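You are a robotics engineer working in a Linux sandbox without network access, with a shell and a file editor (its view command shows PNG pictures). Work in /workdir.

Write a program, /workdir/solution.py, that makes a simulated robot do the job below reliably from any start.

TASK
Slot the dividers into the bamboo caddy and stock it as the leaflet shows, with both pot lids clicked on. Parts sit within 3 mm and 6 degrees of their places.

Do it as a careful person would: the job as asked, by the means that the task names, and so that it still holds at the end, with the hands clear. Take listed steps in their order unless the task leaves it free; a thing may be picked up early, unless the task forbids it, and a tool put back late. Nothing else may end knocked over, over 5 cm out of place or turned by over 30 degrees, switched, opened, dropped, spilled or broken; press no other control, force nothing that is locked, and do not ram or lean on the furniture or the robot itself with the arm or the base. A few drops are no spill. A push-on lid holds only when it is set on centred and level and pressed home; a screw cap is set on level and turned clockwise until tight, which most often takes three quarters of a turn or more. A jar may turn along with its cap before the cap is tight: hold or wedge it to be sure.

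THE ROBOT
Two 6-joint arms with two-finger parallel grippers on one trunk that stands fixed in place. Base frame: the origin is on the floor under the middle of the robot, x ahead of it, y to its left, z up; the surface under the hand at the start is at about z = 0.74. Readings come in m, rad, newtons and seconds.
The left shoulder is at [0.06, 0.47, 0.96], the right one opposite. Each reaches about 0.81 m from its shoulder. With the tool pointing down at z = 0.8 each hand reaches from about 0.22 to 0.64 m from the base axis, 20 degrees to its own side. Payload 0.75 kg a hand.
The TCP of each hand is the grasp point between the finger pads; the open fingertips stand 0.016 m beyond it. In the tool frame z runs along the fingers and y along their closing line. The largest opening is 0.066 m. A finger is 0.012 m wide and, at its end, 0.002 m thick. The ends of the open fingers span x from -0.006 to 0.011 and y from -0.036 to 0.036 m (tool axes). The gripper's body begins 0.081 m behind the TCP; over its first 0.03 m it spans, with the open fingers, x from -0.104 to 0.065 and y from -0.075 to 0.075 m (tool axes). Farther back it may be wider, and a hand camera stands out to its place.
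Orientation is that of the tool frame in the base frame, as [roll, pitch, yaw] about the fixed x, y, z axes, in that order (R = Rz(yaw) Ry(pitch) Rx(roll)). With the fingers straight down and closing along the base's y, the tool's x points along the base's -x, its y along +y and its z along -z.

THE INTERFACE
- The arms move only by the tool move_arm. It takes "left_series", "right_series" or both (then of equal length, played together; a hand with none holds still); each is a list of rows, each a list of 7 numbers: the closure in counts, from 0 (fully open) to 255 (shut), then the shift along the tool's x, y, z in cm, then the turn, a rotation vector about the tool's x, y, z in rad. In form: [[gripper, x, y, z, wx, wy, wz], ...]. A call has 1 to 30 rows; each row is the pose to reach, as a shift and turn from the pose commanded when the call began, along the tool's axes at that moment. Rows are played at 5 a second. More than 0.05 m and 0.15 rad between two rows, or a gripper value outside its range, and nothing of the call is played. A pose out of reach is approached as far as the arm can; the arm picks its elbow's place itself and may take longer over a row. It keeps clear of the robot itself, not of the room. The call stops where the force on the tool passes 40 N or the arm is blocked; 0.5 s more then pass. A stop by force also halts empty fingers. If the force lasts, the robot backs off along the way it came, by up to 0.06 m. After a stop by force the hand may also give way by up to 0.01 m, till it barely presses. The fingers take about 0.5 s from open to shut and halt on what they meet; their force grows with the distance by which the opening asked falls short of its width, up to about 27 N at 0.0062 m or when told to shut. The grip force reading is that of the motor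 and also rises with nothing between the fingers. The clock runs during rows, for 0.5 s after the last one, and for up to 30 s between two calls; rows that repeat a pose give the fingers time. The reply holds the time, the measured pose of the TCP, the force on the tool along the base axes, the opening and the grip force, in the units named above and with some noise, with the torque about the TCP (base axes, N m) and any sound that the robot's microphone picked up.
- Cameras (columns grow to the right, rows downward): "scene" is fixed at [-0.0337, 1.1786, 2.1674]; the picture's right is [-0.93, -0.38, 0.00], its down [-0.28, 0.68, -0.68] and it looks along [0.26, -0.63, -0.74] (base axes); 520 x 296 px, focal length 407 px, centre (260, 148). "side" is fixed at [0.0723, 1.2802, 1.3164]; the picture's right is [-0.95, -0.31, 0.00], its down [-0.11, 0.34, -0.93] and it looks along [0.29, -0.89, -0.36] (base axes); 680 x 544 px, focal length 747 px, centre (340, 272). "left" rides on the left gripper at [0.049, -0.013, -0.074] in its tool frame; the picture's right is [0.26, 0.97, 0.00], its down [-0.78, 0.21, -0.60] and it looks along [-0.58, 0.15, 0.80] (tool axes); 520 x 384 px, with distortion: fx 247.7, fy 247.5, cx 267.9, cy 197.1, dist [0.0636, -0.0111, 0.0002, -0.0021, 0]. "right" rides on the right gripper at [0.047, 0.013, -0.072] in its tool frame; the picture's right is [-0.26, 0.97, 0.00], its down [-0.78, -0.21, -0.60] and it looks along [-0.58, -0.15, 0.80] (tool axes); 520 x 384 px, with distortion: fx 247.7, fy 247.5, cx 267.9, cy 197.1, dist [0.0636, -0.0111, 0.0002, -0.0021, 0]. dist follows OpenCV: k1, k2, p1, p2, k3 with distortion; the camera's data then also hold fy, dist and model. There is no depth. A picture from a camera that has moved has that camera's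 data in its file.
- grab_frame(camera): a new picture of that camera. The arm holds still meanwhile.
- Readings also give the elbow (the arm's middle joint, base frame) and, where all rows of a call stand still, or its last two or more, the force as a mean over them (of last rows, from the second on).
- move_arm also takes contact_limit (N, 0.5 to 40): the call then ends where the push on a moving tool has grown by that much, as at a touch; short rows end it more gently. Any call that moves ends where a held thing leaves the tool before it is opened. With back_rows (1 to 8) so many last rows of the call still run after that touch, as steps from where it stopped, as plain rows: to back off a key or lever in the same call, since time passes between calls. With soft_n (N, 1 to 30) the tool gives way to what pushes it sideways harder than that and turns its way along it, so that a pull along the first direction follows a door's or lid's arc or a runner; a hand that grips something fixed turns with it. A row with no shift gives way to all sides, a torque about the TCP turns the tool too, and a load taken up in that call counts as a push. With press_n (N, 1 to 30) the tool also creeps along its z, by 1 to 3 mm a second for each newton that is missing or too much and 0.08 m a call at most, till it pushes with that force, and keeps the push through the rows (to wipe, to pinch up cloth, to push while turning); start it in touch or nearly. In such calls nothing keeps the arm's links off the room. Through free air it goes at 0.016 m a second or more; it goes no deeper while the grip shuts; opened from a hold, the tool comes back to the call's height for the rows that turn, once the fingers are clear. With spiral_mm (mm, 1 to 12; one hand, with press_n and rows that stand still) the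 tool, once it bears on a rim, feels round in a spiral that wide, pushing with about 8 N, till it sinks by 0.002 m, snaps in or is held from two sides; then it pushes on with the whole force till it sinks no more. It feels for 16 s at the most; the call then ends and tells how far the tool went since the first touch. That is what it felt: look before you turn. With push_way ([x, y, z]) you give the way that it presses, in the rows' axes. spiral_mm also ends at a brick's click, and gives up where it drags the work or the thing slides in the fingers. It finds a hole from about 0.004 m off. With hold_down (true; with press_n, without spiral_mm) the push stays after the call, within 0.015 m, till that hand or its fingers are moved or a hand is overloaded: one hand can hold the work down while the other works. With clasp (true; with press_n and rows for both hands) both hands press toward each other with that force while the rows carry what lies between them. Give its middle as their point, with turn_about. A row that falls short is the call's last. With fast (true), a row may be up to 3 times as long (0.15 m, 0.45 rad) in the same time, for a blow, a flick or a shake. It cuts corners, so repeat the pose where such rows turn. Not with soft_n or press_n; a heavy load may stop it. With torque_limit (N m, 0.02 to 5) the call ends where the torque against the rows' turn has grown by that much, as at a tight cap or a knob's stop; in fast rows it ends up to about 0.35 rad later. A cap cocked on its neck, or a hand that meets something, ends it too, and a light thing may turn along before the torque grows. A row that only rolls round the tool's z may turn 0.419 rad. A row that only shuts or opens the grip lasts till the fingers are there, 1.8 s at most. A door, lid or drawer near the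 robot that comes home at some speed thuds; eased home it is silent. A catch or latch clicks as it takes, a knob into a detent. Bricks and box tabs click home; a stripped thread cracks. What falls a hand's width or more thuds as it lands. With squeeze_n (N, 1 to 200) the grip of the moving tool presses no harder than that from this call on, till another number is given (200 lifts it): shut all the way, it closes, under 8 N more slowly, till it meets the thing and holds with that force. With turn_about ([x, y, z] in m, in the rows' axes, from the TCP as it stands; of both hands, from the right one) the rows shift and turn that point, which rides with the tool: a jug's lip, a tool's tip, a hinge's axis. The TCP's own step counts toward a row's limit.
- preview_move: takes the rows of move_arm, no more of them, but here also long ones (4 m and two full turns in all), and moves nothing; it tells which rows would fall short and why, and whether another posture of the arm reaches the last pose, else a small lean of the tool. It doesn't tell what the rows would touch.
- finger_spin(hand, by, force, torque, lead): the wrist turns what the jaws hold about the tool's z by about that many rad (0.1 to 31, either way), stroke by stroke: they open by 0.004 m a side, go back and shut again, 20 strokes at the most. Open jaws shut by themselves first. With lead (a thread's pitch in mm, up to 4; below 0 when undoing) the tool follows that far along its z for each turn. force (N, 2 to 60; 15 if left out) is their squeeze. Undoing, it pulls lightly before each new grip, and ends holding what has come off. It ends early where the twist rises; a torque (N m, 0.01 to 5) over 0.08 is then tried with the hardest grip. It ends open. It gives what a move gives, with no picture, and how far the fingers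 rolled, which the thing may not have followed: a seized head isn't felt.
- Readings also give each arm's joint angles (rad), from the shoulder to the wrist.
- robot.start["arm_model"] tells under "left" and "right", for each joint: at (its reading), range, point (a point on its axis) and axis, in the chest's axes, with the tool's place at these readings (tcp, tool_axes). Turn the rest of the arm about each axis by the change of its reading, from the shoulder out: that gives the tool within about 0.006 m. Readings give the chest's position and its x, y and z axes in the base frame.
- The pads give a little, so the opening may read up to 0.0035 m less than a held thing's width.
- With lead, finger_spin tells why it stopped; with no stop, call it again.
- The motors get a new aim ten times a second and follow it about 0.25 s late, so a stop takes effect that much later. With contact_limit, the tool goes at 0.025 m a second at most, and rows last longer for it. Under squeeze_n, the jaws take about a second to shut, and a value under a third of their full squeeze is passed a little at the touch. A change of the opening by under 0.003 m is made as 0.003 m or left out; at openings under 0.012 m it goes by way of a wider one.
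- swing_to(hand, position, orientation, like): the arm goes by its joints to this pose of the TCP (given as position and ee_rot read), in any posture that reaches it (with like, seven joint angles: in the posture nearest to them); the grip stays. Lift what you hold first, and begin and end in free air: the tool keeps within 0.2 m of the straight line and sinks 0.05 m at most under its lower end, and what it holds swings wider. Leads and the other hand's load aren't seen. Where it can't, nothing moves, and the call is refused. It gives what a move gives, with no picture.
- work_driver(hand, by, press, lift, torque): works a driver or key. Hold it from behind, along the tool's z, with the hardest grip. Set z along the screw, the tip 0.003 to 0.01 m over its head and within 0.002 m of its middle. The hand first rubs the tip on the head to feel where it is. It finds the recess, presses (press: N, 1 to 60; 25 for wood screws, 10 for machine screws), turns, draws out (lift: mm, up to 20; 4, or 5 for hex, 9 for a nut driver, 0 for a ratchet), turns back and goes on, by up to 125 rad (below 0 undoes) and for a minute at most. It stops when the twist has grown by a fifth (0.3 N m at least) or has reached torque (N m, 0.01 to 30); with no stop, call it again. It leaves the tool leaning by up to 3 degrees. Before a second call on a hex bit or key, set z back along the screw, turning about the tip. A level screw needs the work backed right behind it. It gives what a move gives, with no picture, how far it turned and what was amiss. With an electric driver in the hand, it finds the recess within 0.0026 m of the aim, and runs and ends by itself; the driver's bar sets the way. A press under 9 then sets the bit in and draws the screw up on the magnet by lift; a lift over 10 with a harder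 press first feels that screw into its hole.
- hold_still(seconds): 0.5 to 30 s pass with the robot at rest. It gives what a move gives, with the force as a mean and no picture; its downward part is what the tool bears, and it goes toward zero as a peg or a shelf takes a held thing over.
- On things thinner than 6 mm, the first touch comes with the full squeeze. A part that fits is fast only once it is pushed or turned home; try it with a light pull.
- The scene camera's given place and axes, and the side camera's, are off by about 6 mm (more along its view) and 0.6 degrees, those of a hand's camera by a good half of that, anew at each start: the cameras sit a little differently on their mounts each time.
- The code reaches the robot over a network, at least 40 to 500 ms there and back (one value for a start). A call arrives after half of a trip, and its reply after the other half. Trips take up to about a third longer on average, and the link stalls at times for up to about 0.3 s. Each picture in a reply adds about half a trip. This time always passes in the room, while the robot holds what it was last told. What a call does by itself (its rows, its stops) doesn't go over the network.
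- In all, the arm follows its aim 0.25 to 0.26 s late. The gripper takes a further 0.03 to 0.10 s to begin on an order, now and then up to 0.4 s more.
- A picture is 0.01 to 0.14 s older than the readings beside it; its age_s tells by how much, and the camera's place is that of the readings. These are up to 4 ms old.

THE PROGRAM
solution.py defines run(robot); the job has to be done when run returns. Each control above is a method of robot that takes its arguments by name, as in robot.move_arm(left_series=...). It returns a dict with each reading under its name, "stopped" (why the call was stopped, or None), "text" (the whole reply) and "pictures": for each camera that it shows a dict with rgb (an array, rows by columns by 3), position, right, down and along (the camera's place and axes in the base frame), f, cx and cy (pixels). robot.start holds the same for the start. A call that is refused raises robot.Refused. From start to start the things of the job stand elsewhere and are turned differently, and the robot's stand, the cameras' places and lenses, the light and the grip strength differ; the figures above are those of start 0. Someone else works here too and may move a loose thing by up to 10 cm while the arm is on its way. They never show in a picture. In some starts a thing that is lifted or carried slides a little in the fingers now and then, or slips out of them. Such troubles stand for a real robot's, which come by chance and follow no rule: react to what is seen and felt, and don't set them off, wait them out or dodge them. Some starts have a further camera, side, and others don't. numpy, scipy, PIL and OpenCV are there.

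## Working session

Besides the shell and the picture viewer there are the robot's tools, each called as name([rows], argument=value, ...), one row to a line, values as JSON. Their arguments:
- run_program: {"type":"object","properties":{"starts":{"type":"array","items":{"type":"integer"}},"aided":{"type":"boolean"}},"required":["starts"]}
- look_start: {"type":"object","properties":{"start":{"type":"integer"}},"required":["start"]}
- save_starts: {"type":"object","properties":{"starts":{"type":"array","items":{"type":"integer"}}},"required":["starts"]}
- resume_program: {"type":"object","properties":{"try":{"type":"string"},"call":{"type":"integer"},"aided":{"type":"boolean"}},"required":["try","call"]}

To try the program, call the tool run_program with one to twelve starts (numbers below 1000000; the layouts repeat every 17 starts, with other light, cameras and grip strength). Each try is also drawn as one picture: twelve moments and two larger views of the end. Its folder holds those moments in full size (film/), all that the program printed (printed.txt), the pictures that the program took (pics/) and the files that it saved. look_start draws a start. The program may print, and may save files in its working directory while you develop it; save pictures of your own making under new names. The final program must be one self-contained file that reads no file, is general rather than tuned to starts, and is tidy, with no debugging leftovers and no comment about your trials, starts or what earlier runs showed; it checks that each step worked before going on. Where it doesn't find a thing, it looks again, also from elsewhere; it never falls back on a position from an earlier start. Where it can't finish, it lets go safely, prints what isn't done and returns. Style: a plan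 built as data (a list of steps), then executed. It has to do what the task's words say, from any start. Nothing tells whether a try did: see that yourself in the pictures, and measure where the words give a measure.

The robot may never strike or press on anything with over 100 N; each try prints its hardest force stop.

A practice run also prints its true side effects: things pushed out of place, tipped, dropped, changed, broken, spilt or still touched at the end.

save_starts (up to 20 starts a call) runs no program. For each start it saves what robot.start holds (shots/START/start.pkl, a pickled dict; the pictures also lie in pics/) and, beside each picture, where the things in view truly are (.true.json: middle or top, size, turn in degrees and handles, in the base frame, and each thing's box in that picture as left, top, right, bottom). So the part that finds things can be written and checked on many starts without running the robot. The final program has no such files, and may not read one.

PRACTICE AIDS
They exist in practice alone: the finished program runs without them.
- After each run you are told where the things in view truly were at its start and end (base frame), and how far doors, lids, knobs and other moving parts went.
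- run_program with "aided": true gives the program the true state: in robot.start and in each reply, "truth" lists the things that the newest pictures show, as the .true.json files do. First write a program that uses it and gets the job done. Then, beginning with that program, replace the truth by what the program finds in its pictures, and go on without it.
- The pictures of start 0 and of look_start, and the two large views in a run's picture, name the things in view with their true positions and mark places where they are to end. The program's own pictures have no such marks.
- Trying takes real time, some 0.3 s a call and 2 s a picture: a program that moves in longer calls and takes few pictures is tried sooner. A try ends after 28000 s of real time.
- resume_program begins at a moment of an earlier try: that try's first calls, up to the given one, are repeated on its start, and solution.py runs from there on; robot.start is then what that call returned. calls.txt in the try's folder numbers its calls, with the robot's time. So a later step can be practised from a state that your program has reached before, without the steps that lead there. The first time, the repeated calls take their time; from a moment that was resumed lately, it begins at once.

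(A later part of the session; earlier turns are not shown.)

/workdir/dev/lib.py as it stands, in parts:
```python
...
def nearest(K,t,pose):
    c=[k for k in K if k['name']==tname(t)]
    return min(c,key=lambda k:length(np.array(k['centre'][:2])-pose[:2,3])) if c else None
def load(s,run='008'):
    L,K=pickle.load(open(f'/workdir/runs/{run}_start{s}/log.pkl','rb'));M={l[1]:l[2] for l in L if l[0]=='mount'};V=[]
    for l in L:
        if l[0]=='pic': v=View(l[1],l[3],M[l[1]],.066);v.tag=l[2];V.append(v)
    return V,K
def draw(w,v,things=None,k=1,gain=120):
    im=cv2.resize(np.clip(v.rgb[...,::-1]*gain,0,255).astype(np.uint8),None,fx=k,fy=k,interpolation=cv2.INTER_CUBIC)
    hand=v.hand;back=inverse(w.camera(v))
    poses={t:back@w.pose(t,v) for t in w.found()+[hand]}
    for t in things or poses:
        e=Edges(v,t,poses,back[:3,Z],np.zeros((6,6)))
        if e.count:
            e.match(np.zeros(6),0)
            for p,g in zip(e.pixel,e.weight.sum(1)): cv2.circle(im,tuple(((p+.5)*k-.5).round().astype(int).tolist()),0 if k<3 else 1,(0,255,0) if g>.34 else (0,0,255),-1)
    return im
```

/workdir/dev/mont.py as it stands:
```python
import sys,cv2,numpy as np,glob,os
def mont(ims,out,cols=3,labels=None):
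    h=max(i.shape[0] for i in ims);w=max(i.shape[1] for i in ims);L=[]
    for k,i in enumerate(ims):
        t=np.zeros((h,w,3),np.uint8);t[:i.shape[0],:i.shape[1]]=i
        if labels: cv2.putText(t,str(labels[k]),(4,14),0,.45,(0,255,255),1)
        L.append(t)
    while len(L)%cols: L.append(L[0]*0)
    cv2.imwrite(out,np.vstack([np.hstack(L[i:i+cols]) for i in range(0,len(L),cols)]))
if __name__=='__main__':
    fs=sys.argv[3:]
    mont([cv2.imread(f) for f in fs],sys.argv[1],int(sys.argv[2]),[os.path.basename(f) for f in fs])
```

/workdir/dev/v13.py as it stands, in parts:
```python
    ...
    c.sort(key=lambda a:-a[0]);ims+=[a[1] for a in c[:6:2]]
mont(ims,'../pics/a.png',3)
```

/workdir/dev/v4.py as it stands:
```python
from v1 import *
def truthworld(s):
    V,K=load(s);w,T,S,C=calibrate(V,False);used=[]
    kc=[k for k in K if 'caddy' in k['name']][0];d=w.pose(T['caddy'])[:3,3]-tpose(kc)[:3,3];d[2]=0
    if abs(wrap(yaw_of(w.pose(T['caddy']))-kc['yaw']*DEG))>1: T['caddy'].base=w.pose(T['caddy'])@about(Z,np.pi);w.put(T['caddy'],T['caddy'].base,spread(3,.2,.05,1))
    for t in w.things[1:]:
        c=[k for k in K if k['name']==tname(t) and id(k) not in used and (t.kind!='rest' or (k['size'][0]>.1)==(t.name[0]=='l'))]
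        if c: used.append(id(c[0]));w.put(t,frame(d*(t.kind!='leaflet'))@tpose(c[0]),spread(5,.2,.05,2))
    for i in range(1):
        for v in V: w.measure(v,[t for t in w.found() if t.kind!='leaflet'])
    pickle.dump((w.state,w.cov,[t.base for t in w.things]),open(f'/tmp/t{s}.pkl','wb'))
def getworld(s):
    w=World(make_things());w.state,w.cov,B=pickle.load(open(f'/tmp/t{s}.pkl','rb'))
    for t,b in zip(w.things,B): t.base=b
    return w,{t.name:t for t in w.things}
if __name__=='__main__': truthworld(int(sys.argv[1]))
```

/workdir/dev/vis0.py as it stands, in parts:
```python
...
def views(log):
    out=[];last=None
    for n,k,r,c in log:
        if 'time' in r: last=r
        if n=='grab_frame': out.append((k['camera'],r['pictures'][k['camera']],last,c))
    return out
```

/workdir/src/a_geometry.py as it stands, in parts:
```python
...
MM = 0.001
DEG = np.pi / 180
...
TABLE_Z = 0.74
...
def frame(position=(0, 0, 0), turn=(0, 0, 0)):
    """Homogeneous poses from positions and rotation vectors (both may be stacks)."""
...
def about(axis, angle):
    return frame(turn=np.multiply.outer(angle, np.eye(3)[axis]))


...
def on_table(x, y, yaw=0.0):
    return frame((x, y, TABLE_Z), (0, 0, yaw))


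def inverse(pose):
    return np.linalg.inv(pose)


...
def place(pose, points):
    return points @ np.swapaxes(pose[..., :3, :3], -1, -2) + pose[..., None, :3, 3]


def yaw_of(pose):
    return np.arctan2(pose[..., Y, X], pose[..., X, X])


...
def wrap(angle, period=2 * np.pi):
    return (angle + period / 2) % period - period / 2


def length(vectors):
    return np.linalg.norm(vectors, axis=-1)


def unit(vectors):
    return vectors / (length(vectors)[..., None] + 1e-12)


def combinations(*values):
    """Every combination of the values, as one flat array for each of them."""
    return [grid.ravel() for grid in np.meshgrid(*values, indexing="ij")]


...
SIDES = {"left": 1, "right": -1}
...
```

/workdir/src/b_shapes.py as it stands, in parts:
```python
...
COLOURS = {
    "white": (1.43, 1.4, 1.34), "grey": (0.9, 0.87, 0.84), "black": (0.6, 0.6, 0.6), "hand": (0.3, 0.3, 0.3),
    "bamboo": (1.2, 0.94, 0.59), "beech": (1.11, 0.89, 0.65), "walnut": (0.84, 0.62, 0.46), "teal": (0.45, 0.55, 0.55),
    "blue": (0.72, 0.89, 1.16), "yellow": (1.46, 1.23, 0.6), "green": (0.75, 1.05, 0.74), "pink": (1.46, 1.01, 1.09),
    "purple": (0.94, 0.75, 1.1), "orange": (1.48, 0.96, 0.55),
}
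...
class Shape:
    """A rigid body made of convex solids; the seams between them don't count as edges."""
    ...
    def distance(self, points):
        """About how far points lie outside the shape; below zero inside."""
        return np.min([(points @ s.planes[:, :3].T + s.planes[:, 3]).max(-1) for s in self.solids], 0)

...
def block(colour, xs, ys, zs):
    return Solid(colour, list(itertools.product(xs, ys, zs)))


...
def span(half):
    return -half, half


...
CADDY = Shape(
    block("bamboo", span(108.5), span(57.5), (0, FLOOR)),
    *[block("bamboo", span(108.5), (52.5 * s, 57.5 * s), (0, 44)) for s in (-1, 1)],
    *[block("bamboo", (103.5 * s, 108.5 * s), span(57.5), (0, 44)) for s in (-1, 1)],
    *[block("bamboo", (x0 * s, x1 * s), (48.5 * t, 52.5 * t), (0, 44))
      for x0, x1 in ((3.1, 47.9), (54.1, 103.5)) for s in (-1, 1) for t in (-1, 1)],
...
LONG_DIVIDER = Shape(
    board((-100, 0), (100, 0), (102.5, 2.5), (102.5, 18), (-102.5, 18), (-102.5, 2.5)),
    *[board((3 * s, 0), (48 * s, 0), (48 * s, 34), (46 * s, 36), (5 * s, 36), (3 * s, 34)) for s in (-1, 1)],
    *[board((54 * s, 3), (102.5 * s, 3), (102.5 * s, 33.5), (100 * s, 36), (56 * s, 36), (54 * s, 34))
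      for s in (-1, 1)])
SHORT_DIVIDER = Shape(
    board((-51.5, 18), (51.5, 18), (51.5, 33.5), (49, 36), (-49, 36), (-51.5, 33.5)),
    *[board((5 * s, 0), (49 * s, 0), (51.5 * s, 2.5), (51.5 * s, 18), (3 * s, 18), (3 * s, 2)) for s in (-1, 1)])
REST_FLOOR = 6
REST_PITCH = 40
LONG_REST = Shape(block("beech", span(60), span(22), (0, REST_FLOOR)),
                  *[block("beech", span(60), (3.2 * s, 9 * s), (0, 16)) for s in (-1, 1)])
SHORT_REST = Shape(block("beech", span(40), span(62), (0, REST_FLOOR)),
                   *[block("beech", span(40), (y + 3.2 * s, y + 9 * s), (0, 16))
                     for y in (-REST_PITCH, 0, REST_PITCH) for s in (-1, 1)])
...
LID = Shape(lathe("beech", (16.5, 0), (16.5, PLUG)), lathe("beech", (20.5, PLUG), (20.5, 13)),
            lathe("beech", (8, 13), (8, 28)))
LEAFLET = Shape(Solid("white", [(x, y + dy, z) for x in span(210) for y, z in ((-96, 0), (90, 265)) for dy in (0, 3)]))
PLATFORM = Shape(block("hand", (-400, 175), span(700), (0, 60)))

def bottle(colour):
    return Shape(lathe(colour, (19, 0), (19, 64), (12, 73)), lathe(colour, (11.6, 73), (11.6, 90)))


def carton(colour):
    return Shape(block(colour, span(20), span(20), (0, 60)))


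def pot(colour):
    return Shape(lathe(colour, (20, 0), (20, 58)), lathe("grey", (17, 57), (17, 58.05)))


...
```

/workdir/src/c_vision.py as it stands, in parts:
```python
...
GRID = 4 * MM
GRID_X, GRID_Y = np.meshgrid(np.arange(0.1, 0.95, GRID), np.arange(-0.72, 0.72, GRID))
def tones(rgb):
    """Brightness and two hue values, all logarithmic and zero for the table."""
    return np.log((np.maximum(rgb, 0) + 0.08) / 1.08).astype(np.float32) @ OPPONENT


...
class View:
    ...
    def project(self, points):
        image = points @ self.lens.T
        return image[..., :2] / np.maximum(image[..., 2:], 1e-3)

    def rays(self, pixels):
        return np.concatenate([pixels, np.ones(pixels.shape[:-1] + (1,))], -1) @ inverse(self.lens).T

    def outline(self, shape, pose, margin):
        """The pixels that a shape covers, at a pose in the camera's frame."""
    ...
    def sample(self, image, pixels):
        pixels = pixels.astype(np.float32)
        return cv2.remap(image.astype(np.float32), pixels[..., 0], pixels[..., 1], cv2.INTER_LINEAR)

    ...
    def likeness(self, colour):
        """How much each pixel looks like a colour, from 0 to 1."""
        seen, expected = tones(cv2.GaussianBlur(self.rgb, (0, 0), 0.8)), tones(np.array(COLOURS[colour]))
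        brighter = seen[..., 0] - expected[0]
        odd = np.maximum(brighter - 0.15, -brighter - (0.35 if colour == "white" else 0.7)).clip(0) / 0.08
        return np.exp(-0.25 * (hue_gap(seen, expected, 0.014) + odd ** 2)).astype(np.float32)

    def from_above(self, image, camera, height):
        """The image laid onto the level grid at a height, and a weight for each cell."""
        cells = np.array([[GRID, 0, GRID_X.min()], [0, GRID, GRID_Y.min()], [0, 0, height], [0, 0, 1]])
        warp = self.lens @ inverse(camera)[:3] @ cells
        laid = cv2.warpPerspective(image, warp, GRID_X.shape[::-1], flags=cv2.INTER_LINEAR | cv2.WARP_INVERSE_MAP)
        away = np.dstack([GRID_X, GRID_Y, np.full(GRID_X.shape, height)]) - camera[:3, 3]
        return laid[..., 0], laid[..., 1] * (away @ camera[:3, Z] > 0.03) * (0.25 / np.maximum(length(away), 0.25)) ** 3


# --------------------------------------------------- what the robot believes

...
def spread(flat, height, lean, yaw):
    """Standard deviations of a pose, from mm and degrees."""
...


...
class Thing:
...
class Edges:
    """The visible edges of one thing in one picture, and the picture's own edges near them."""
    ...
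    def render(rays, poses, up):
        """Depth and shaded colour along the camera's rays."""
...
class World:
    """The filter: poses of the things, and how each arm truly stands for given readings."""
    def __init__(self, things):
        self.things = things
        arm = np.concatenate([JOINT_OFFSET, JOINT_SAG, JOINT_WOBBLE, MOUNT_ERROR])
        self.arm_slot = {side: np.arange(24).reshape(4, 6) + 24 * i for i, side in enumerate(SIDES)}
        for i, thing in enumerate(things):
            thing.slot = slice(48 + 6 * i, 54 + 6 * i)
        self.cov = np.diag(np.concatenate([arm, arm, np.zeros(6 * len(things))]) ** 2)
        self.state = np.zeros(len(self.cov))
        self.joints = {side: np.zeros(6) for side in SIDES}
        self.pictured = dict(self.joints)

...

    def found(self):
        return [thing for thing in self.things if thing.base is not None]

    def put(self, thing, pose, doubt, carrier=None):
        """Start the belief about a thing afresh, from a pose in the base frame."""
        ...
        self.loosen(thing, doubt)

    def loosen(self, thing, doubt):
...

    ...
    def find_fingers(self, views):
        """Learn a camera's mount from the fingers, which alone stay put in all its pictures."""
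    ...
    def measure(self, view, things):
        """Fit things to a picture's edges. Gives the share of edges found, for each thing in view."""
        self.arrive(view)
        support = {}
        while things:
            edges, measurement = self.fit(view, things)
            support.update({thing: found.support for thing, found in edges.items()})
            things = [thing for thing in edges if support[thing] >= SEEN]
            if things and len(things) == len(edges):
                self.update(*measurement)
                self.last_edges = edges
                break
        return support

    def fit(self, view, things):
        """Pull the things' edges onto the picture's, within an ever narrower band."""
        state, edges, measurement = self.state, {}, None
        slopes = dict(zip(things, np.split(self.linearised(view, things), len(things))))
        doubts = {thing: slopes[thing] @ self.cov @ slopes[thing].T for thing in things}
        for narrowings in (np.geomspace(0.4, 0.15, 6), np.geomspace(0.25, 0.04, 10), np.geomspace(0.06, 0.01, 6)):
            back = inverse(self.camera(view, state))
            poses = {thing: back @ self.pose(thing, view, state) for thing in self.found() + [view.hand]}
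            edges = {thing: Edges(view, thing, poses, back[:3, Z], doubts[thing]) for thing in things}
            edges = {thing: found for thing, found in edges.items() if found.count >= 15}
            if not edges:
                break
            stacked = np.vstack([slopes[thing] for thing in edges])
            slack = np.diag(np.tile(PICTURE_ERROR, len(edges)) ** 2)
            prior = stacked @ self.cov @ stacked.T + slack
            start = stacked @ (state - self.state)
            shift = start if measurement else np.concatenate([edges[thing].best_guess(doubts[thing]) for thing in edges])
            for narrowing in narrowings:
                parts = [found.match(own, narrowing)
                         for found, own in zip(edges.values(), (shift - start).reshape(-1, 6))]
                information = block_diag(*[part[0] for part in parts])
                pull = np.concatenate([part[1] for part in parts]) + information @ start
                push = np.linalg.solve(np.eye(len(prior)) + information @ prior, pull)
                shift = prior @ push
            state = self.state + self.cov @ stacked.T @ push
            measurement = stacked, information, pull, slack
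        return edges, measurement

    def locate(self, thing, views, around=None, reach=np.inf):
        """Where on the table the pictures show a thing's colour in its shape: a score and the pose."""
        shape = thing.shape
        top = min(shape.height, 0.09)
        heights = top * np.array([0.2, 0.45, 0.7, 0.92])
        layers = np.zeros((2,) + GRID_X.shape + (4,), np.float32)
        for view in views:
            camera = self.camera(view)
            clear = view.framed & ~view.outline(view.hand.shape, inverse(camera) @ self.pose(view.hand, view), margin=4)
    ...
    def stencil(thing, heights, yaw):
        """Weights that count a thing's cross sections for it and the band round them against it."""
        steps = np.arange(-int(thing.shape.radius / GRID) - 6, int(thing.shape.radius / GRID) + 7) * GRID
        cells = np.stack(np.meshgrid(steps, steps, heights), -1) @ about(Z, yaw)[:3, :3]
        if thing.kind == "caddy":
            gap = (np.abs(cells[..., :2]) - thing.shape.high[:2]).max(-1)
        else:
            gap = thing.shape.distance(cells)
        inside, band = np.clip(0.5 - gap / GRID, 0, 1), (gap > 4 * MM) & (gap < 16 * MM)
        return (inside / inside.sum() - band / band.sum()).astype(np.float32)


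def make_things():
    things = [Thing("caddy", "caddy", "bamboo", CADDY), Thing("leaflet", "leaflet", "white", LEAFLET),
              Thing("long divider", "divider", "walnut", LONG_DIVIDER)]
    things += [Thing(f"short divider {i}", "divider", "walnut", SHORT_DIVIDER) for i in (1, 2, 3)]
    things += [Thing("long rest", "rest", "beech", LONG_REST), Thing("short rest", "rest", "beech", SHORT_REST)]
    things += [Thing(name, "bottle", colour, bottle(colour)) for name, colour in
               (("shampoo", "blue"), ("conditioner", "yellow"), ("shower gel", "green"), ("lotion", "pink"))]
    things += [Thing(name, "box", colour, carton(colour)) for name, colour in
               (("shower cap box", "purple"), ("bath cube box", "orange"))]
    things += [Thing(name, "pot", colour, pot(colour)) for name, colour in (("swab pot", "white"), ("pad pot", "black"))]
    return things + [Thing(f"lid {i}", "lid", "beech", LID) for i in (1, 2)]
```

View /workdir/pics/a.png

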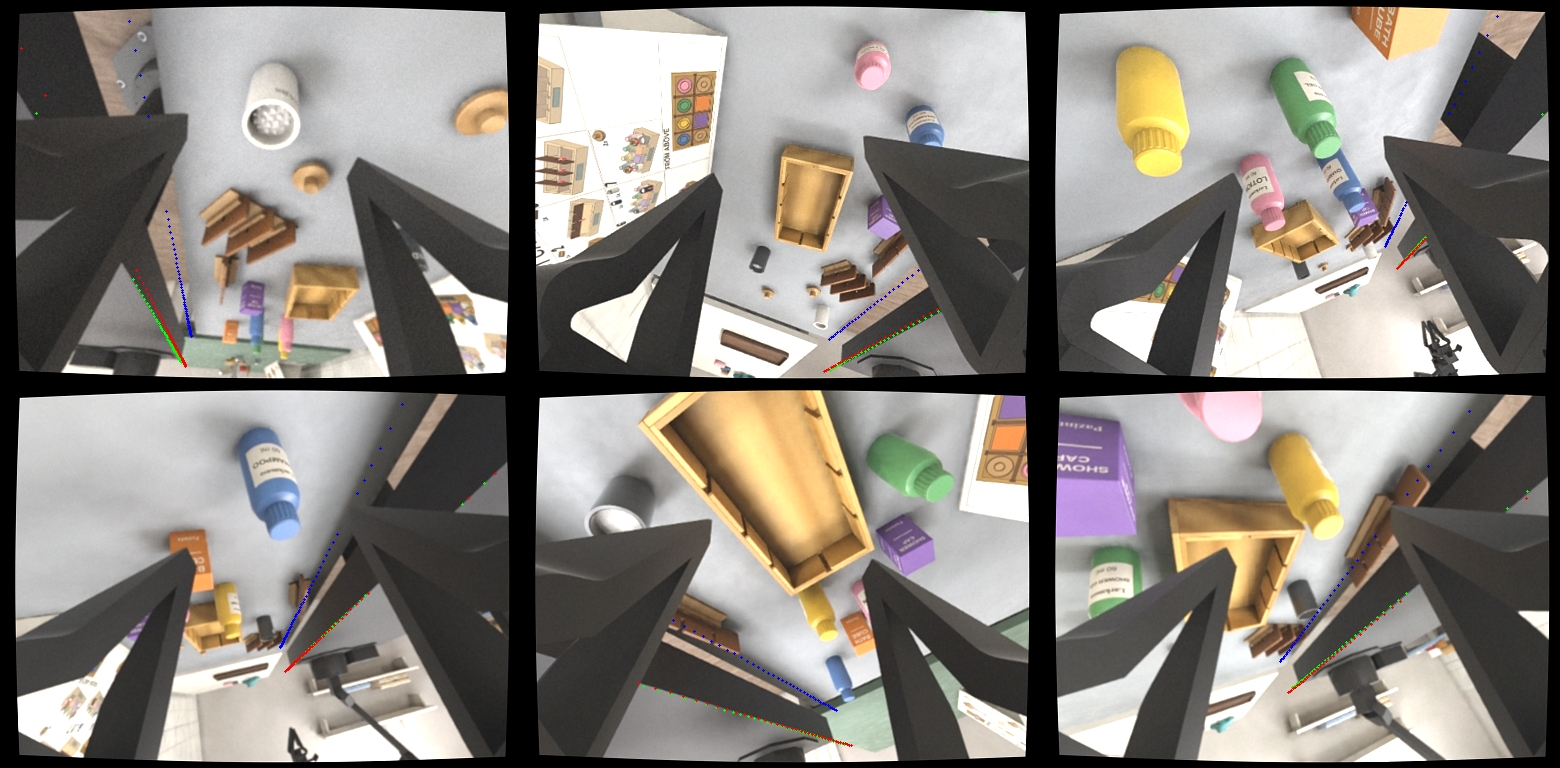

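```bash
cd /workdir; python - <<'E'
p='src/b_shapes.py';s=open(p).read()
s=s.replace('PLATFORM = Shape(block("hand", (-400, 175), span(700), (0, 60)))','PLATFORM = Shape(block("hand", (-100, 177), span(650), (42, 97)))')
s=s.replace(', "teal": (0.45, 0.55, 0.55),',',')
open(p,'w').write(s)

p='src/c_vision.py';s=open(p).read()
i=s.index('    def locate(self, thing');j=s.index('def make_things')
s=s[:i].rstrip()+'\n\n\n'+s[j:]
s=s.replace('''    def found(self):
        return [thing for thing in self.things if thing.base is not None]
''','''    def knows(self, thing):
        return thing.base is not None and (not isinstance(thing.carrier, Thing) or self.knows(thing.carrier))

    def found(self):
        return [thing for thing in self.things if self.knows(thing)]

    def riders(self, thing):
        """What stands in or on a thing, directly or not."""
        direct = [other for other in self.things if other.carrier is thing and other.base is not None]
        return direct + [rider for other in direct for rider in self.riders(other)]

    def scene(self, view, state=None):
        """Everything that a picture may show, with its pose in the camera's frame."""
        back = inverse(self.camera(view, state))
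        return {thing: back @ self.pose(thing, view, state) for thing in self.found() + [view.hand, self.platform]}

    def shows(self, view, thing, points):
        """The pixels of some points of a thing, and which of them nothing hides."""
        poses = self.scene(view)
        points = place(poses[thing], points)
        pixels = view.project(points)
        seen = (points[:, Z] > 0.02) & (view.sample(view.framed, pixels[None])[0] > 0.99)
        depth, _ = Edges.render(view.rays(pixels[seen]), poses, np.zeros(3))
        seen[seen] = depth > points[seen, Z] - 2 * MM
        return pixels, seen
''')
s=s.replace('''            back = inverse(self.camera(view, state))
            poses = {thing: back @ self.pose(thing, view, state) for thing in self.found() + [view.hand]}
            edges = {thing: Edges(view, thing, poses, back[:3, Z], doubts[thing]) for thing in things}
''','''            poses, up = self.scene(view, state), self.camera(view, state)[Z, :3]
            edges = {thing: Edges(view, thing, poses, up, doubts[thing]) for thing in things}
''')
s=s.replace('''        self.things = things
        arm =''','''        self.things = things
        self.platform = Thing("platform", "platform", "hand", PLATFORM, base=on_table(0, 0))
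        arm =''')
s=s.replace('''                self.last_edges = edges
''','')
i=s.index('def make_things')
s=s[:i]+'''def make_things():
    things = [Thing("caddy", "caddy", "bamboo", CADDY), Thing("leaflet", "leaflet", "white", LEAFLET)]
    for rest, shape, divider, slots in (("long", LONG_REST, LONG_DIVIDER, {"": 0}),
                                        ("short", SHORT_REST, SHORT_DIVIDER, {" 1": -1, " 2": 0, " 3": 1})):
        holder = Thing(f"{rest} rest", "rest", "walnut", shape)
        things += [holder] + [Thing(f"{rest} divider{number}", "divider", "walnut", divider, carrier=holder,
                                    base=frame((0, slot * REST_PITCH * MM, REST_FLOOR * MM)))
                              for number, slot in slots.items()]
    things += [Thing(name, "bottle", colour, bottle(colour)) for name, colour in
               (("shampoo", "blue"), ("conditioner", "yellow"), ("shower gel", "green"), ("lotion", "pink"))]
    things += [Thing(name, "box", colour, carton(colour)) for name, colour in
               (("shower cap box", "purple"), ("bath cube box", "orange"))]
    things += [Thing(name, "pot", colour, pot(colour)) for name, colour in (("swab pot", "white"), ("pad pot", "black"))]
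    return things + [Thing(f"lid {i}", "lid", "beech", LID) for i in (1, 2)]
'''
open(p,'w').write(s)
E
cat > src/d_search.py <<'E'

# ---------------------------------------------------------- finding things

ON_TABLE = spread(4, 0.2, 0.05, 4)
IN_REST = np.array([2 * MM, 0.4 * MM, 0.2 * MM, 2 * DEG, 0.1 * DEG, 0.3 * DEG])
YAW_PERIOD = {"box": 90, "divider": 180, "rest": 180, "caddy": 180}


def colour_layers(world, colour, views, heights):
    """For each cell of the level grid at each height, how far the pictures agree that it has the colour."""
    layers = np.zeros((2,) + GRID_X.shape + (len(heights),), np.float32)
    for view in views:
        camera = world.camera(view)
        clear = view.framed & ~view.outline(view.hand.shape, inverse(camera) @ world.pose(view.hand, view), margin=4)
        clear &= ~view.outline(PLATFORM, inverse(camera) @ world.platform.base, margin=4)
        image = np.dstack([view.likeness(colour), clear]).astype(np.float32)
        for level, height in enumerate(heights):
            laid, weight = view.from_above(image, camera, TABLE_Z + height)
            layers[..., level] += (laid - 0.4) * weight, weight
    return layers[0] / (layers[1] + 0.03)


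def stencil(world, thing, heights, yaw):
    """Weights that count a thing's cross sections for it and the band round them against it."""
    parts = world.riders(thing) if thing.kind == "rest" else []
    cells = int(max(part.shape.radius for part in parts + [thing]) / GRID) + 6
    steps = np.arange(-cells, cells + 1) * GRID
    points = np.stack(np.meshgrid(steps, steps, heights), -1) @ about(Z, yaw)[:3, :3]
    gap = np.min([thing.shape.distance(points)] + [p.shape.distance(place(inverse(p.base), points)) for p in parts], 0)
    if thing.kind == "caddy":
        gap = (np.abs(points[..., :2]) - thing.shape.high[:2]).max(-1)
    inside, band = np.clip(0.5 - gap / GRID, 0, 1), (gap > 4 * MM) & (gap < 16 * MM)
    return (inside / inside.sum() - band / band.sum()).astype(np.float32)


def candidates(world, thing, views, around=None, reach=np.inf):
    """Poses on the table at which the pictures show a thing's colour in its shape, the best first."""
    top = 0.042 if thing.kind == "rest" and world.riders(thing) else min(thing.shape.height, 0.09)
    heights = top * np.array([0.2, 0.45, 0.7, 0.92])
    layers = colour_layers(world, thing.colour, views, heights)
    cells = np.dstack([GRID_X, GRID_Y, np.full(GRID_X.shape, TABLE_Z)])
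    free = (length(cells[..., :2] - (0 if around is None else around[:2])) < reach) & (GRID_X > 0.17)
    for other in world.found():
        if other.carrier is None:
            free &= (np.abs(place(inverse(world.pose(other)), cells)[..., :2]) > other.shape.high[:2] + 0.008).any(-1)
    yaws = np.arange(0, YAW_PERIOD.get(thing.kind, 1), 4 if thing.shape.radius > 0.05 else 10) * DEG
    if thing.kind == "leaflet":
        yaws = np.arange(-130, -50, 5) * DEG
    scores = []
    for yaw in yaws:
        weights = stencil(world, thing, heights, yaw)
        rim = len(weights) // 2
        scores.append(cv2.matchTemplate(np.pad(layers, ((rim, rim), (rim, rim), (0, 0))), weights, cv2.TM_CCORR))
    best, best_yaw = np.max(scores, 0), yaws[np.argmax(scores, 0)]
    for _ in range(4):
        cell = np.unravel_index((best * free).argmax(), best.shape)
        if best[cell] * free[cell] < 0.08:
            return
        yield on_table(GRID_X[cell], GRID_Y[cell], best_yaw[cell])
        free &= length(cells - cells[cell]) > 0.025


def clearest(world, things, views):
    """The pictures that show some things, those first that show most of them from nearest."""
    def worth(view):
        share = np.mean([world.shows(view, thing, thing.shape.points[::3])[1].mean() for thing in things])
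        return share / length(world.camera(view)[:3, 3] - world.pose(things[0])[:3, 3])
    worths = np.array([worth(view) for view in views])
    return [views[i] for i in np.argsort(-worths) if worths[i] > 0.25]


def identify(world, thing, views, around=None, reach=np.inf):
    """Find a thing, with whatever it carries: the first candidate whose edges the pictures bear out."""
    thing.base, thing.carrier = None, None
    before = world.state.copy(), world.cov.copy()
    for pose in candidates(world, thing, views, around, reach):
        world.put(thing, pose, ON_TABLE)
        group = [thing] + world.riders(thing)
        supports = [np.mean(list(world.measure(view, group).values()) or [0]) for view in clearest(world, group, views)[:5]]
        if len(supports) >= 2 and np.median(supports) > 0.5:
            return True
        thing.base = None
        world.state, world.cov = (part.copy() for part in before)
    return False


def calibrate(world, caddy, views):
    """Learn both arms' errors from pictures of the caddy; the second pass starts from the first one's result."""
    fresh = world.cov.copy()
    for doubt in (spread(15, 0.3, 0.05, 4), spread(8, 0.3, 0.05, 2)):
        world.cov = fresh.copy()
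        world.put(caddy, world.pose(caddy), doubt)
        supports = {side: [0] for side in SIDES}
        for view in clearest(world, [caddy], views):
            supports[view.side].append(world.measure(view, [caddy]).get(caddy, 0))
    return all(np.sum(np.array(own) > 0.6) >= 3 for own in supports.values())


def surface_tones(world, thing, points, normals, views):
    """The tones that each picture shows at points on a thing's surface, and how well it sees them."""
    seen, weights = [], []
    for view in views:
        pixels, visible = world.shows(view, thing, points)
        away = (inverse(world.pose(thing, view)) @ world.camera(view))[:3, 3] - points
        seen.append(tones(view.sample(view.rgb, pixels[None])[0]))
        weights.append(visible * np.maximum((unit(away) * normals).sum(1) - 0.15, 0) / length(away))
    return np.array(seen), np.array(weights)


def plate_ahead(world, caddy, views):
    """Evidence that the caddy's dark plate, not plain bamboo, is on its -y side; below zero for +y."""
    x, side, z = combinations(np.arange(-30, 31, 6), (-1, 1), (20, 24, 30, 34))
    points = np.column_stack([x, 58.5 * side, z]) * MM
    seen, weights = surface_tones(world, caddy, points, np.outer(side, (0, 1, 0)), views)
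    plate_like = np.clip((0.3 - seen[..., 2] - seen[..., 1] / 2) / 0.25, -1, 1)
    return (weights * plate_like * -side).sum() / len(points)


def print_azimuth(world, thing, views):
    """Where the print is on a bottle or pot, as an angle round its own axis; None if no picture shows it."""
    angles = np.arange(180) * 2 * DEG
    half, heights = (60 * DEG, (26, 34, 46, 54)) if thing.kind == "bottle" else (42 * DEG, (42, 44, 46, 30, 33, 36))
    angle, z = combinations(angles, np.array(heights) * MM)
    normals = np.column_stack([np.cos(angle), np.sin(angle), 0 * z])
    seen, weights = surface_tones(world, thing, normals * thing.shape.high[X] + np.outer(z, (0, 0, 1)), normals, views)
    seen, weights = seen.reshape(len(views), 180, -1, 3), weights.reshape(len(views), 180, -1) ** 4
    if thing.kind == "bottle":
        body, label = tones(np.array([COLOURS[thing.colour], COLOURS["white"]]))[:, 1:]
        inked = np.clip((seen[..., 1:] - body) @ (label - body) / length(label - body) ** 2, 0, 1)
        inked, weights = (inked * weights).sum((0, 2)), weights.sum((0, 2))
    else:
        darker = seen[..., 3:, 0].mean(-1) - seen[..., :3, 0].mean(-1)
        inked = np.clip(darker / 0.12 if thing.colour == "white" else -darker / 0.25, -0.5, 1.5)
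        inked, weights = (inked * weights.min(-1)).sum(0), weights.min(-1).sum(0)
    vote = (inked - 0.5 * weights) / (weights + 0.3)
    scores = (np.abs(wrap(angles[:, None] - angles)) <= half) @ vote
    return angles[scores.argmax()] if scores.max() > 3 else None
E
cd dev; python - <<'E'
s=open('lib.py').read()
s=s.replace("poses={t:back@w.pose(t,v) for t in w.found()+[hand]}","poses=w.scene(v)").replace("for t in things or poses:","for t in things or w.found()+[hand]:")
open('lib.py','w').write(s)
E
cat > v14.py <<'E'
from lib import *
def survey(V,K):
    t0=time.time();w=World(make_things());T={t.name:t for t in w.things};c=T['caddy']
    S=[v for v in V if v.tag=='survey'];C=[v for v in V if v.tag=='caddy'];A=S+C
    fs=[w.find_fingers([v for v in S if v.side==h]) for h in SIDES]
    w.put(c,next(candidates(w,c,S)),ON_TABLE);ok=calibrate(w,c,A);out=[ok]
    w.put(T['leaflet'],next(candidates(w,T['leaflet'],S)),ON_TABLE*3)
    for t in w.things:
        if t.kind=='divider': w.loosen(t,IN_REST)
    for t in sorted(w.things[2:],key=lambda t:t.kind in('rest','lid')):
        if t.kind!='divider' and not identify(w,t,A): out.append('MISSING '+t.name)
    e=plate_ahead(w,c,A)
    if e<0: w.put(c,w.pose(c)@about(Z,np.pi),ON_TABLE/4)
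    out.append('plate %.2f'%e);t1=time.time()-t0
    kc=nearest(K,c,w.pose(c));d=w.pose(c)[:2,3]-kc['centre'][:2]
    for t in w.found():
        p=w.pose(t);k=nearest(K,t,p)
        if not k: continue
        y=wrap(yaw_of(p)/DEG-k['yaw'],{'caddy':360}.get(t.kind,YAW_PERIOD.get(t.kind,360)))
        if t.kind in('bottle','pot'):
            y=[print_azimuth(w,t,U) for U in(A,V)];y='/'.join('-' if a is None else '%d'%wrap((a+yaw_of(p))/DEG+90-k['yaw'],360) for a in y)
        else: y='' if t.kind=='lid' else '%.0f'%y
        out.append('%s %.0f %s'%(t.name.replace('divider','d'),1e3*length(p[:2,3]-k['centre'][:2]-d),y))
    print(s,round(t1),*out,sep=' | ');return w
for s in map(int,sys.argv[1:]): V,K=load(s);w=survey(V,K)
E
export OMP_NUM_THREADS=1; (python v14.py 0 3 4 5 > /tmp/o1 2>&1 &  python v14.py 7 10 15 >/tmp/o2 2>&1; wait); cat /tmp/o1 /tmp/o2
```

```text
0 | 17 | True | MISSING pad pot | plate 1.95 | caddy 0 1 | long rest 1 -0 | long d 1 -0 | short rest 1 1 | short d 1 0 1 | short d 2 1 1 | short d 3 1 1 | shampoo 1 7/3 | conditioner 2 3/1 | shower gel 3 -1/-1 | lotion 1 2/6 | shower cap box 1 -0 | bath cube box 3 -1 | swab pot 1 -/-3 | lid 1 1  | lid 2 1 
3 | 17 | True | MISSING pad pot | plate 2.61 | caddy 0 -0 | leaflet 16 0 | long rest 1 -1 | long d 1 -1 | short rest 2 -0 | short d 1 2 -0 | short d 2 2 -0 | short d 3 3 0 | shampoo 2 -2/-2 | conditioner 1 0/0 | shower gel 1 -5/-3 | lotion 1 -4/3 | shower cap box 2 1 | bath cube box 2 -0 | swab pot 3 -17/-5 | lid 1 0  | lid 2 2 
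4 | 18 | True | MISSING pad pot | plate 2.35 | caddy 0 -1 | long rest 2 -0 | long d 1 -0 | short rest 4 -1 | short d 1 4 -1 | short d 2 4 -0 | short d 3 4 -1 | shampoo 2 0/-3 | conditioner 4 0/0 | shower gel 2 -5/-1 | lotion 6 -2/-4 | shower cap box 6 -1 | bath cube box 2 -1 | swab pot 4 -/- | lid 1 6  | lid 2 5 
5 | 18 | True | MISSING pad pot | MISSING long rest | plate -1.10 | caddy 0 -0 | leaflet 14 -2 | short rest 0 -0 | short d 1 1 -0 | short d 2 1 -0 | short d 3 1 -0 | shampoo 3 -4/3 | conditioner 2 -2/-4 | shower gel 1 -4/-4 | lotion 3 -2/-4 | shower cap box 1 -1 | bath cube box 3 -1 | swab pot 1 -/- | lid 1 1  | lid 2 1 
7 | 17 | True | MISSING pad pot | plate 3.91 | caddy 0 0 | leaflet 13 -3 | long rest 1 1 | long d 1 1 | short rest 1 1 | short d 1 1 1 | short d 2 1 1 | short d 3 2 1 | shampoo 2 0/4 | conditioner 3 -1/-1 | shower gel 2 4/4 | lotion 3 0/0 | shower cap box 3 1 | bath cube box 1 1 | swab pot 3 -/- | lid 1 2  | lid 2 2 
10 | 17 | True | MISSING pad pot | plate -0.49 | caddy 0 0 | leaflet 12 -3 | long rest 1 -0 | long d 1 -0 | short rest 0 0 | short d 1 1 0 | short d 2 1 0 | short d 3 1 0 | shampoo 1 -6/0 | conditioner 1 0/1 | shower gel 0 1/0 | lotion 1 0/1 | shower cap box 1 0 | bath cube box 1 -1 | swab pot 2 -/0 | lid 1 1  | lid 2 2 
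15 | 18 | True | MISSING pad pot | plate -3.86 | caddy 0 0 | leaflet 13 -2 | long rest 0 0 | long d 0 1 | short rest 1 0 | short d 1 1 0 | short d 2 1 0 | short d 3 1 0 | shampoo 1 0/0 | conditioner 2 -3/-3 | shower gel 1 0/0 | lotion 2 0/1 | shower cap box 1 1 | bath cube box 0 1 | swab pot 1 1/1 | lid 1 1  | lid 2 0 
```

```bash
cd /workdir/dev; cat > v15.py <<'E'
from v4 import *
ims=[]
for s in (0,3,5,10):
    V,K=load(s);w,T=getworld(s);A=[v for v in V if v.tag in('survey','caddy')];t=T['pad pot'];p0=w.pose(t);t.base=None
    print(s,[int(1e3*length(p[:2,3]-p0[:2,3])) for p in candidates(w,t,A)])
    w.put(t,p0,ON_TABLE);U=clearest(w,[t],A);print([round(w.measure(v,[t]).get(t,0),2) for v in U[:6]])
    for v in U[:3]:
        im=draw(w,v,[t],3,150);u=v.project(place(inverse(w.camera(v))@w.pose(t,v),t.shape.middle[None]))[0]
        im=np.pad(im,((400,400),(400,400),(0,0)));x,y=(u*3+400).astype(int);ims.append(im[y-150:y+150,x-150:x+150])
        L=cv2.resize((v.likeness('black')*255).astype(np.uint8),None,fx=3,fy=3);L=np.pad(L,400);ims.append(np.dstack([L[y-150:y+150,x-150:x+150]]*3))
mont(ims,'../pics/a.png',6)
E
python v15.py
```

```text
0 [358, 413, 480, 431]
[0.88, 0.85, 0.95, 0.76, 0.95, 0.88]
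3 [30, 201, 318, 326]
[0.85, 0.92, 0.86, 0.72, 0.88, 0.92]
5 [495, 259, 523, 369]
[0.83, 0.83, 0.92, 0.77, 0.71, 0.87]
10 [285, 221, 759, 346]
[0.69, 0.86, 0.87, 0.76, 0.89, 0.75]
```

View /workdir/pics/a.png

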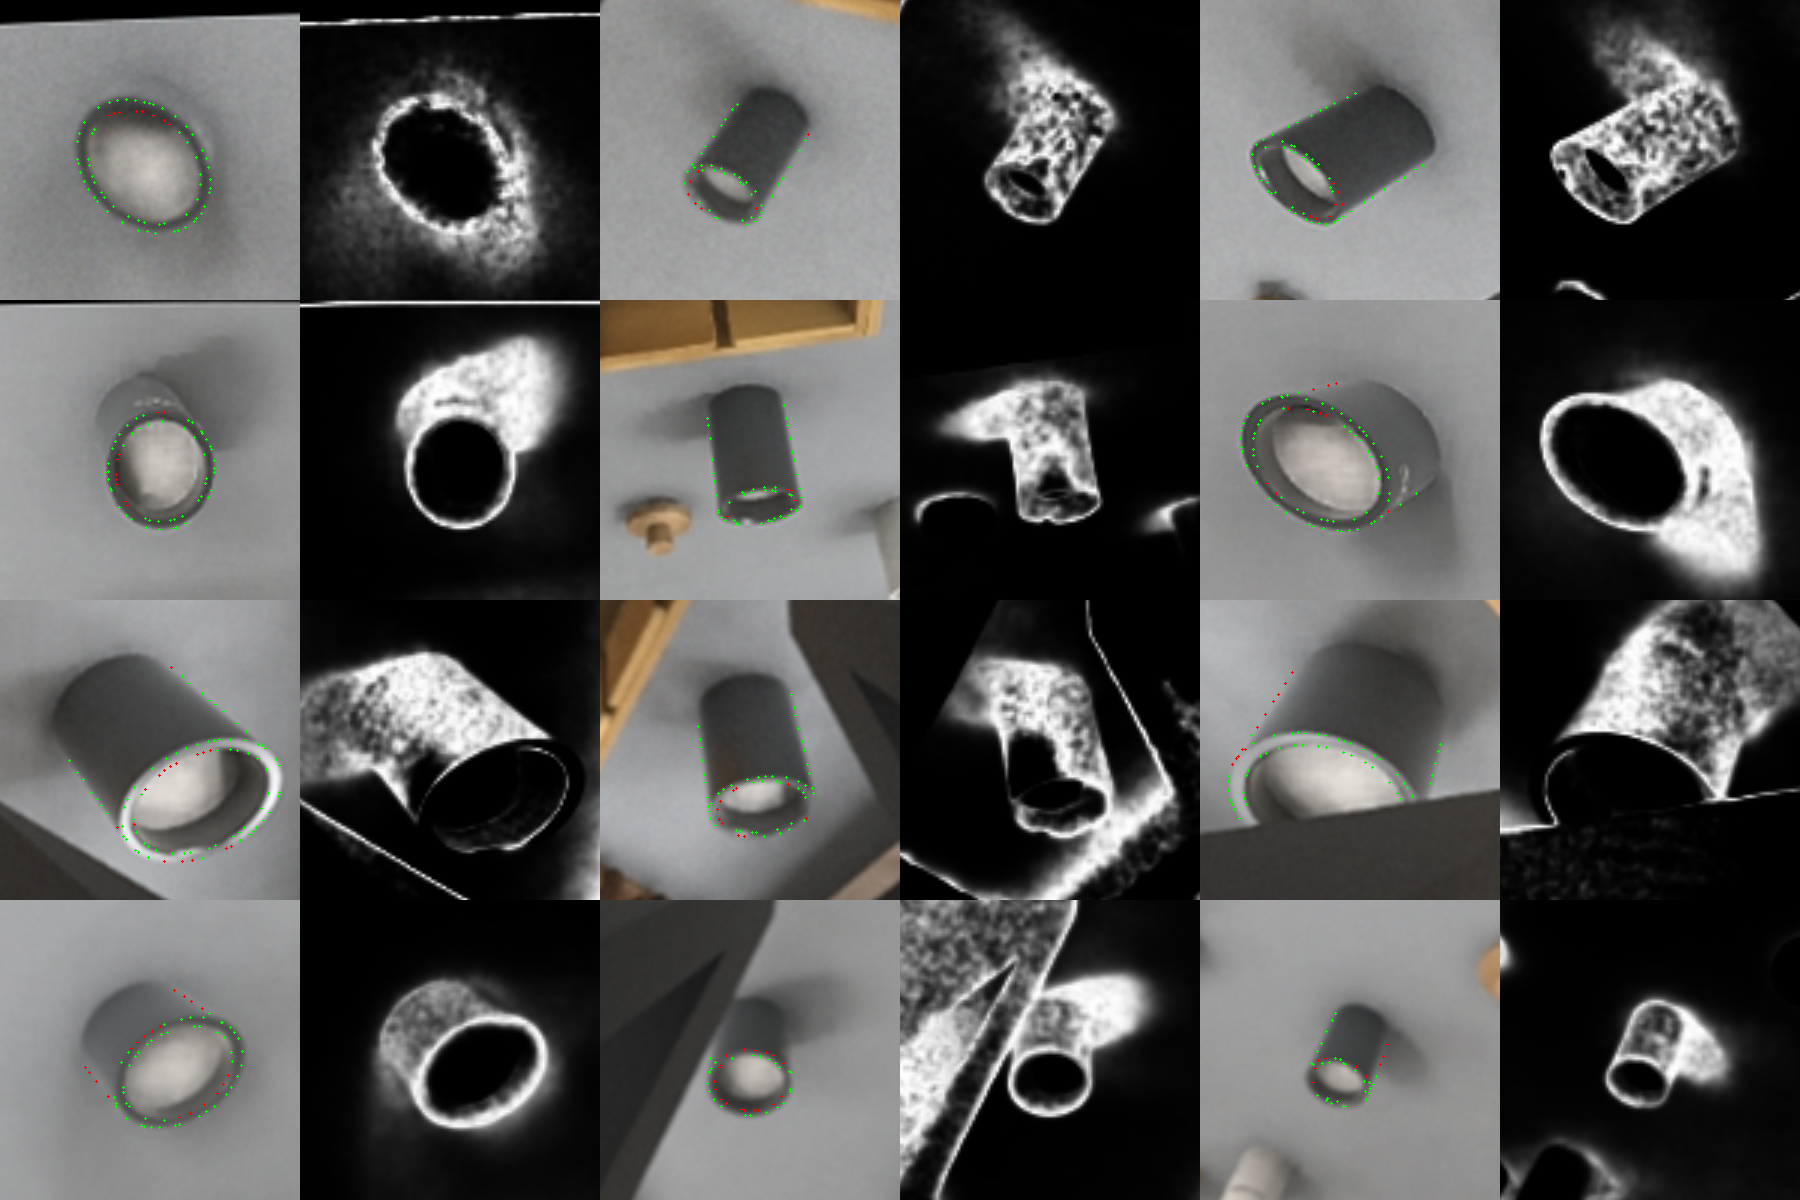

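```bash
cd /workdir; python - <<'E'
p='src/c_vision.py';s=open(p).read()
i=s.index('    def from_above');j=s.index('# --------------------------------------------------- what the robot believes')
s=s[:i]+'''    def from_above(self, image, camera, height, fine=1):
        """An image of this view laid onto the level grid at a height, with so many pixels to a cell."""
        pitch, first = GRID / fine, (1 / fine - 1) * GRID / 2
        cells = np.array([[pitch, 0, GRID_X.min() + first], [0, pitch, GRID_Y.min() + first], [0, 0, height], [0, 0, 1]])
        return cv2.warpPerspective(image.astype(np.float32), self.lens @ inverse(camera)[:3] @ cells,
                                   tuple(fine * n for n in GRID_X.shape[::-1]), flags=cv2.INTER_LINEAR | cv2.WARP_INVERSE_MAP)


'''+s[j:]
open(p,'w').write(s)
p='src/d_search.py';s=open(p).read()
i=s.index('def colour_layers');j=s.index('def stencil')
s=s[:i]+'''def coverage(world, view, height):
    """How well a picture shows each cell of the level grid at a height."""
    camera = world.camera(view)
    clear = view.framed.copy()
    for blind in (view.hand, world.platform):
        clear &= ~view.outline(blind.shape, inverse(camera) @ world.pose(blind, view), margin=4)
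    away = np.dstack([GRID_X, GRID_Y, np.full(GRID_X.shape, height)]) - camera[:3, 3]
    return view.from_above(clear, camera, height) * (away @ camera[:3, Z] > 0.03) * np.minimum(0.25 / length(away), 1) ** 3


def colour_layers(world, colour, views, heights):
    """For each cell of the level grid at each height, how far the pictures agree that it has the colour."""
    layers = np.zeros((2,) + GRID_X.shape + (len(heights),), np.float32)
    for view in views:
        likeness = view.likeness(colour)
        for level, height in enumerate(TABLE_Z + heights):
            weight = coverage(world, view, height)
            layers[..., level] += (view.from_above(likeness, world.camera(view), height) - 0.4) * weight, weight
    return layers[0] / (layers[1] + 0.03)


def rim_scores(world, shape, views):
    """For each cell of the level grid, how clearly the pictures show a pot's round rim about it."""
    height, lines, weights = TABLE_Z + shape.height, 0, 0.03
    for view in views:
        laid = view.from_above(tones(view.rgb)[..., 0], world.camera(view), height, fine=3)
        slope = cv2.Scharr(laid, -1, 1, 0) + 1j * cv2.Scharr(laid, -1, 0, 1)
        line = (slope ** 2 / (np.abs(slope) ** 2 + 1)).reshape(len(GRID_X), 3, -1, 3).mean((1, 3))
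        weight = coverage(world, view, height)
        lines, weights = lines + line * weight, weights + weight
    steps = np.arange(-7, 8) * GRID
    spoke = steps + 1j * steps[:, None]
    ring = np.exp(-0.5 * ((np.abs(spoke) - shape.high[X] + MM) / (2 * MM)) ** 2)
    ring = ring / ring.sum() * np.exp(2j * np.angle(spoke))
    return sum(cv2.filter2D(part(lines / weights), -1, part(ring)) for part in (np.real, np.imag))


'''+s[j:]
i=s.index('def candidates');j=s.index('def clearest')
s=s[:i]+'''def shape_scores(world, thing, views):
    """For each cell of the level grid, how well a thing's colour fills its shape there, and at which yaw."""
    top = 0.042 if thing.kind == "rest" and world.riders(thing) else min(thing.shape.height, 0.09)
    heights = top * np.array([0.2, 0.45, 0.7, 0.92])
    layers = colour_layers(world, thing.colour, views, heights)
    yaws = np.arange(0, YAW_PERIOD.get(thing.kind, 1), 4 if thing.shape.radius > 0.05 else 10) * DEG
    if thing.kind == "leaflet":
        yaws = np.arange(-130, -50, 5) * DEG
    scores = []
    for yaw in yaws:
        weights = stencil(world, thing, heights, yaw)
        rim = len(weights) // 2
        scores.append(cv2.matchTemplate(np.pad(layers, ((rim, rim), (rim, rim), (0, 0))), weights, cv2.TM_CCORR))
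    return np.max(scores, 0), yaws[np.argmax(scores, 0)]


def candidates(world, thing, views, around=None, reach=np.inf):
    """Free poses on the table at which the pictures may show a thing, the best first."""
    if thing.colour == "black":
        scores, yaws = rim_scores(world, thing.shape, views), np.zeros(GRID_X.shape)
    else:
        scores, yaws = shape_scores(world, thing, views)
    cells = np.dstack([GRID_X, GRID_Y, np.full(GRID_X.shape, TABLE_Z)])
    free = (length(cells[..., :2] - (0 if around is None else around[:2])) < reach) & (GRID_X > 0.17)
    for other in world.found():
        if other.carrier is None:
            free &= (np.abs(place(inverse(world.pose(other)), cells)[..., :2]) > other.shape.high[:2] + 0.008).any(-1)
    for _ in range(4):
        cell = np.unravel_index((scores * free).argmax(), scores.shape)
        if scores[cell] * free[cell] < 0.08:
            return
        yield on_table(GRID_X[cell], GRID_Y[cell], yaws[cell])
        free &= length(cells - cells[cell]) > 0.025


'''+s[j:]
open(p,'w').write(s)
E
cd dev; cat > v15.py <<'E'
from v4 import *
for s in (0,3,4,5,7,10,15):
    V,K=load(s);w,T=getworld(s);A=[v for v in V if v.tag in('survey','caddy')];t=T['pad pot'];p0=w.pose(t);t.base=None
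    R=rim_scores(w,t.shape,A)
    print(s,[(int(1e3*length(p[:2,3]-p0[:2,3])),round(float(R[round((p[1,3]+.72)/GRID),round((p[0,3]-.1)/GRID)]),2)) for p in candidates(w,t,A)])
E
python v15.py
```

```text
0 [(1, 0.61), (355, 0.27), (366, 0.2), (407, 0.19)]
3 [(2, 0.57), (321, 0.19), (717, 0.18), (538, 0.16)]
4 [(1, 0.57), (362, 0.24), (446, 0.2), (416, 0.2)]
5 [(2, 0.55), (383, 0.18), (707, 0.18), (795, 0.16)]
7 [(2, 0.56), (449, 0.16), (825, 0.15), (827, 0.15)]
10 [(1, 0.6), (347, 0.22), (978, 0.16), (197, 0.15)]
15 [(1, 0.52), (472, 0.17), (538, 0.17), (374, 0.16)]
```

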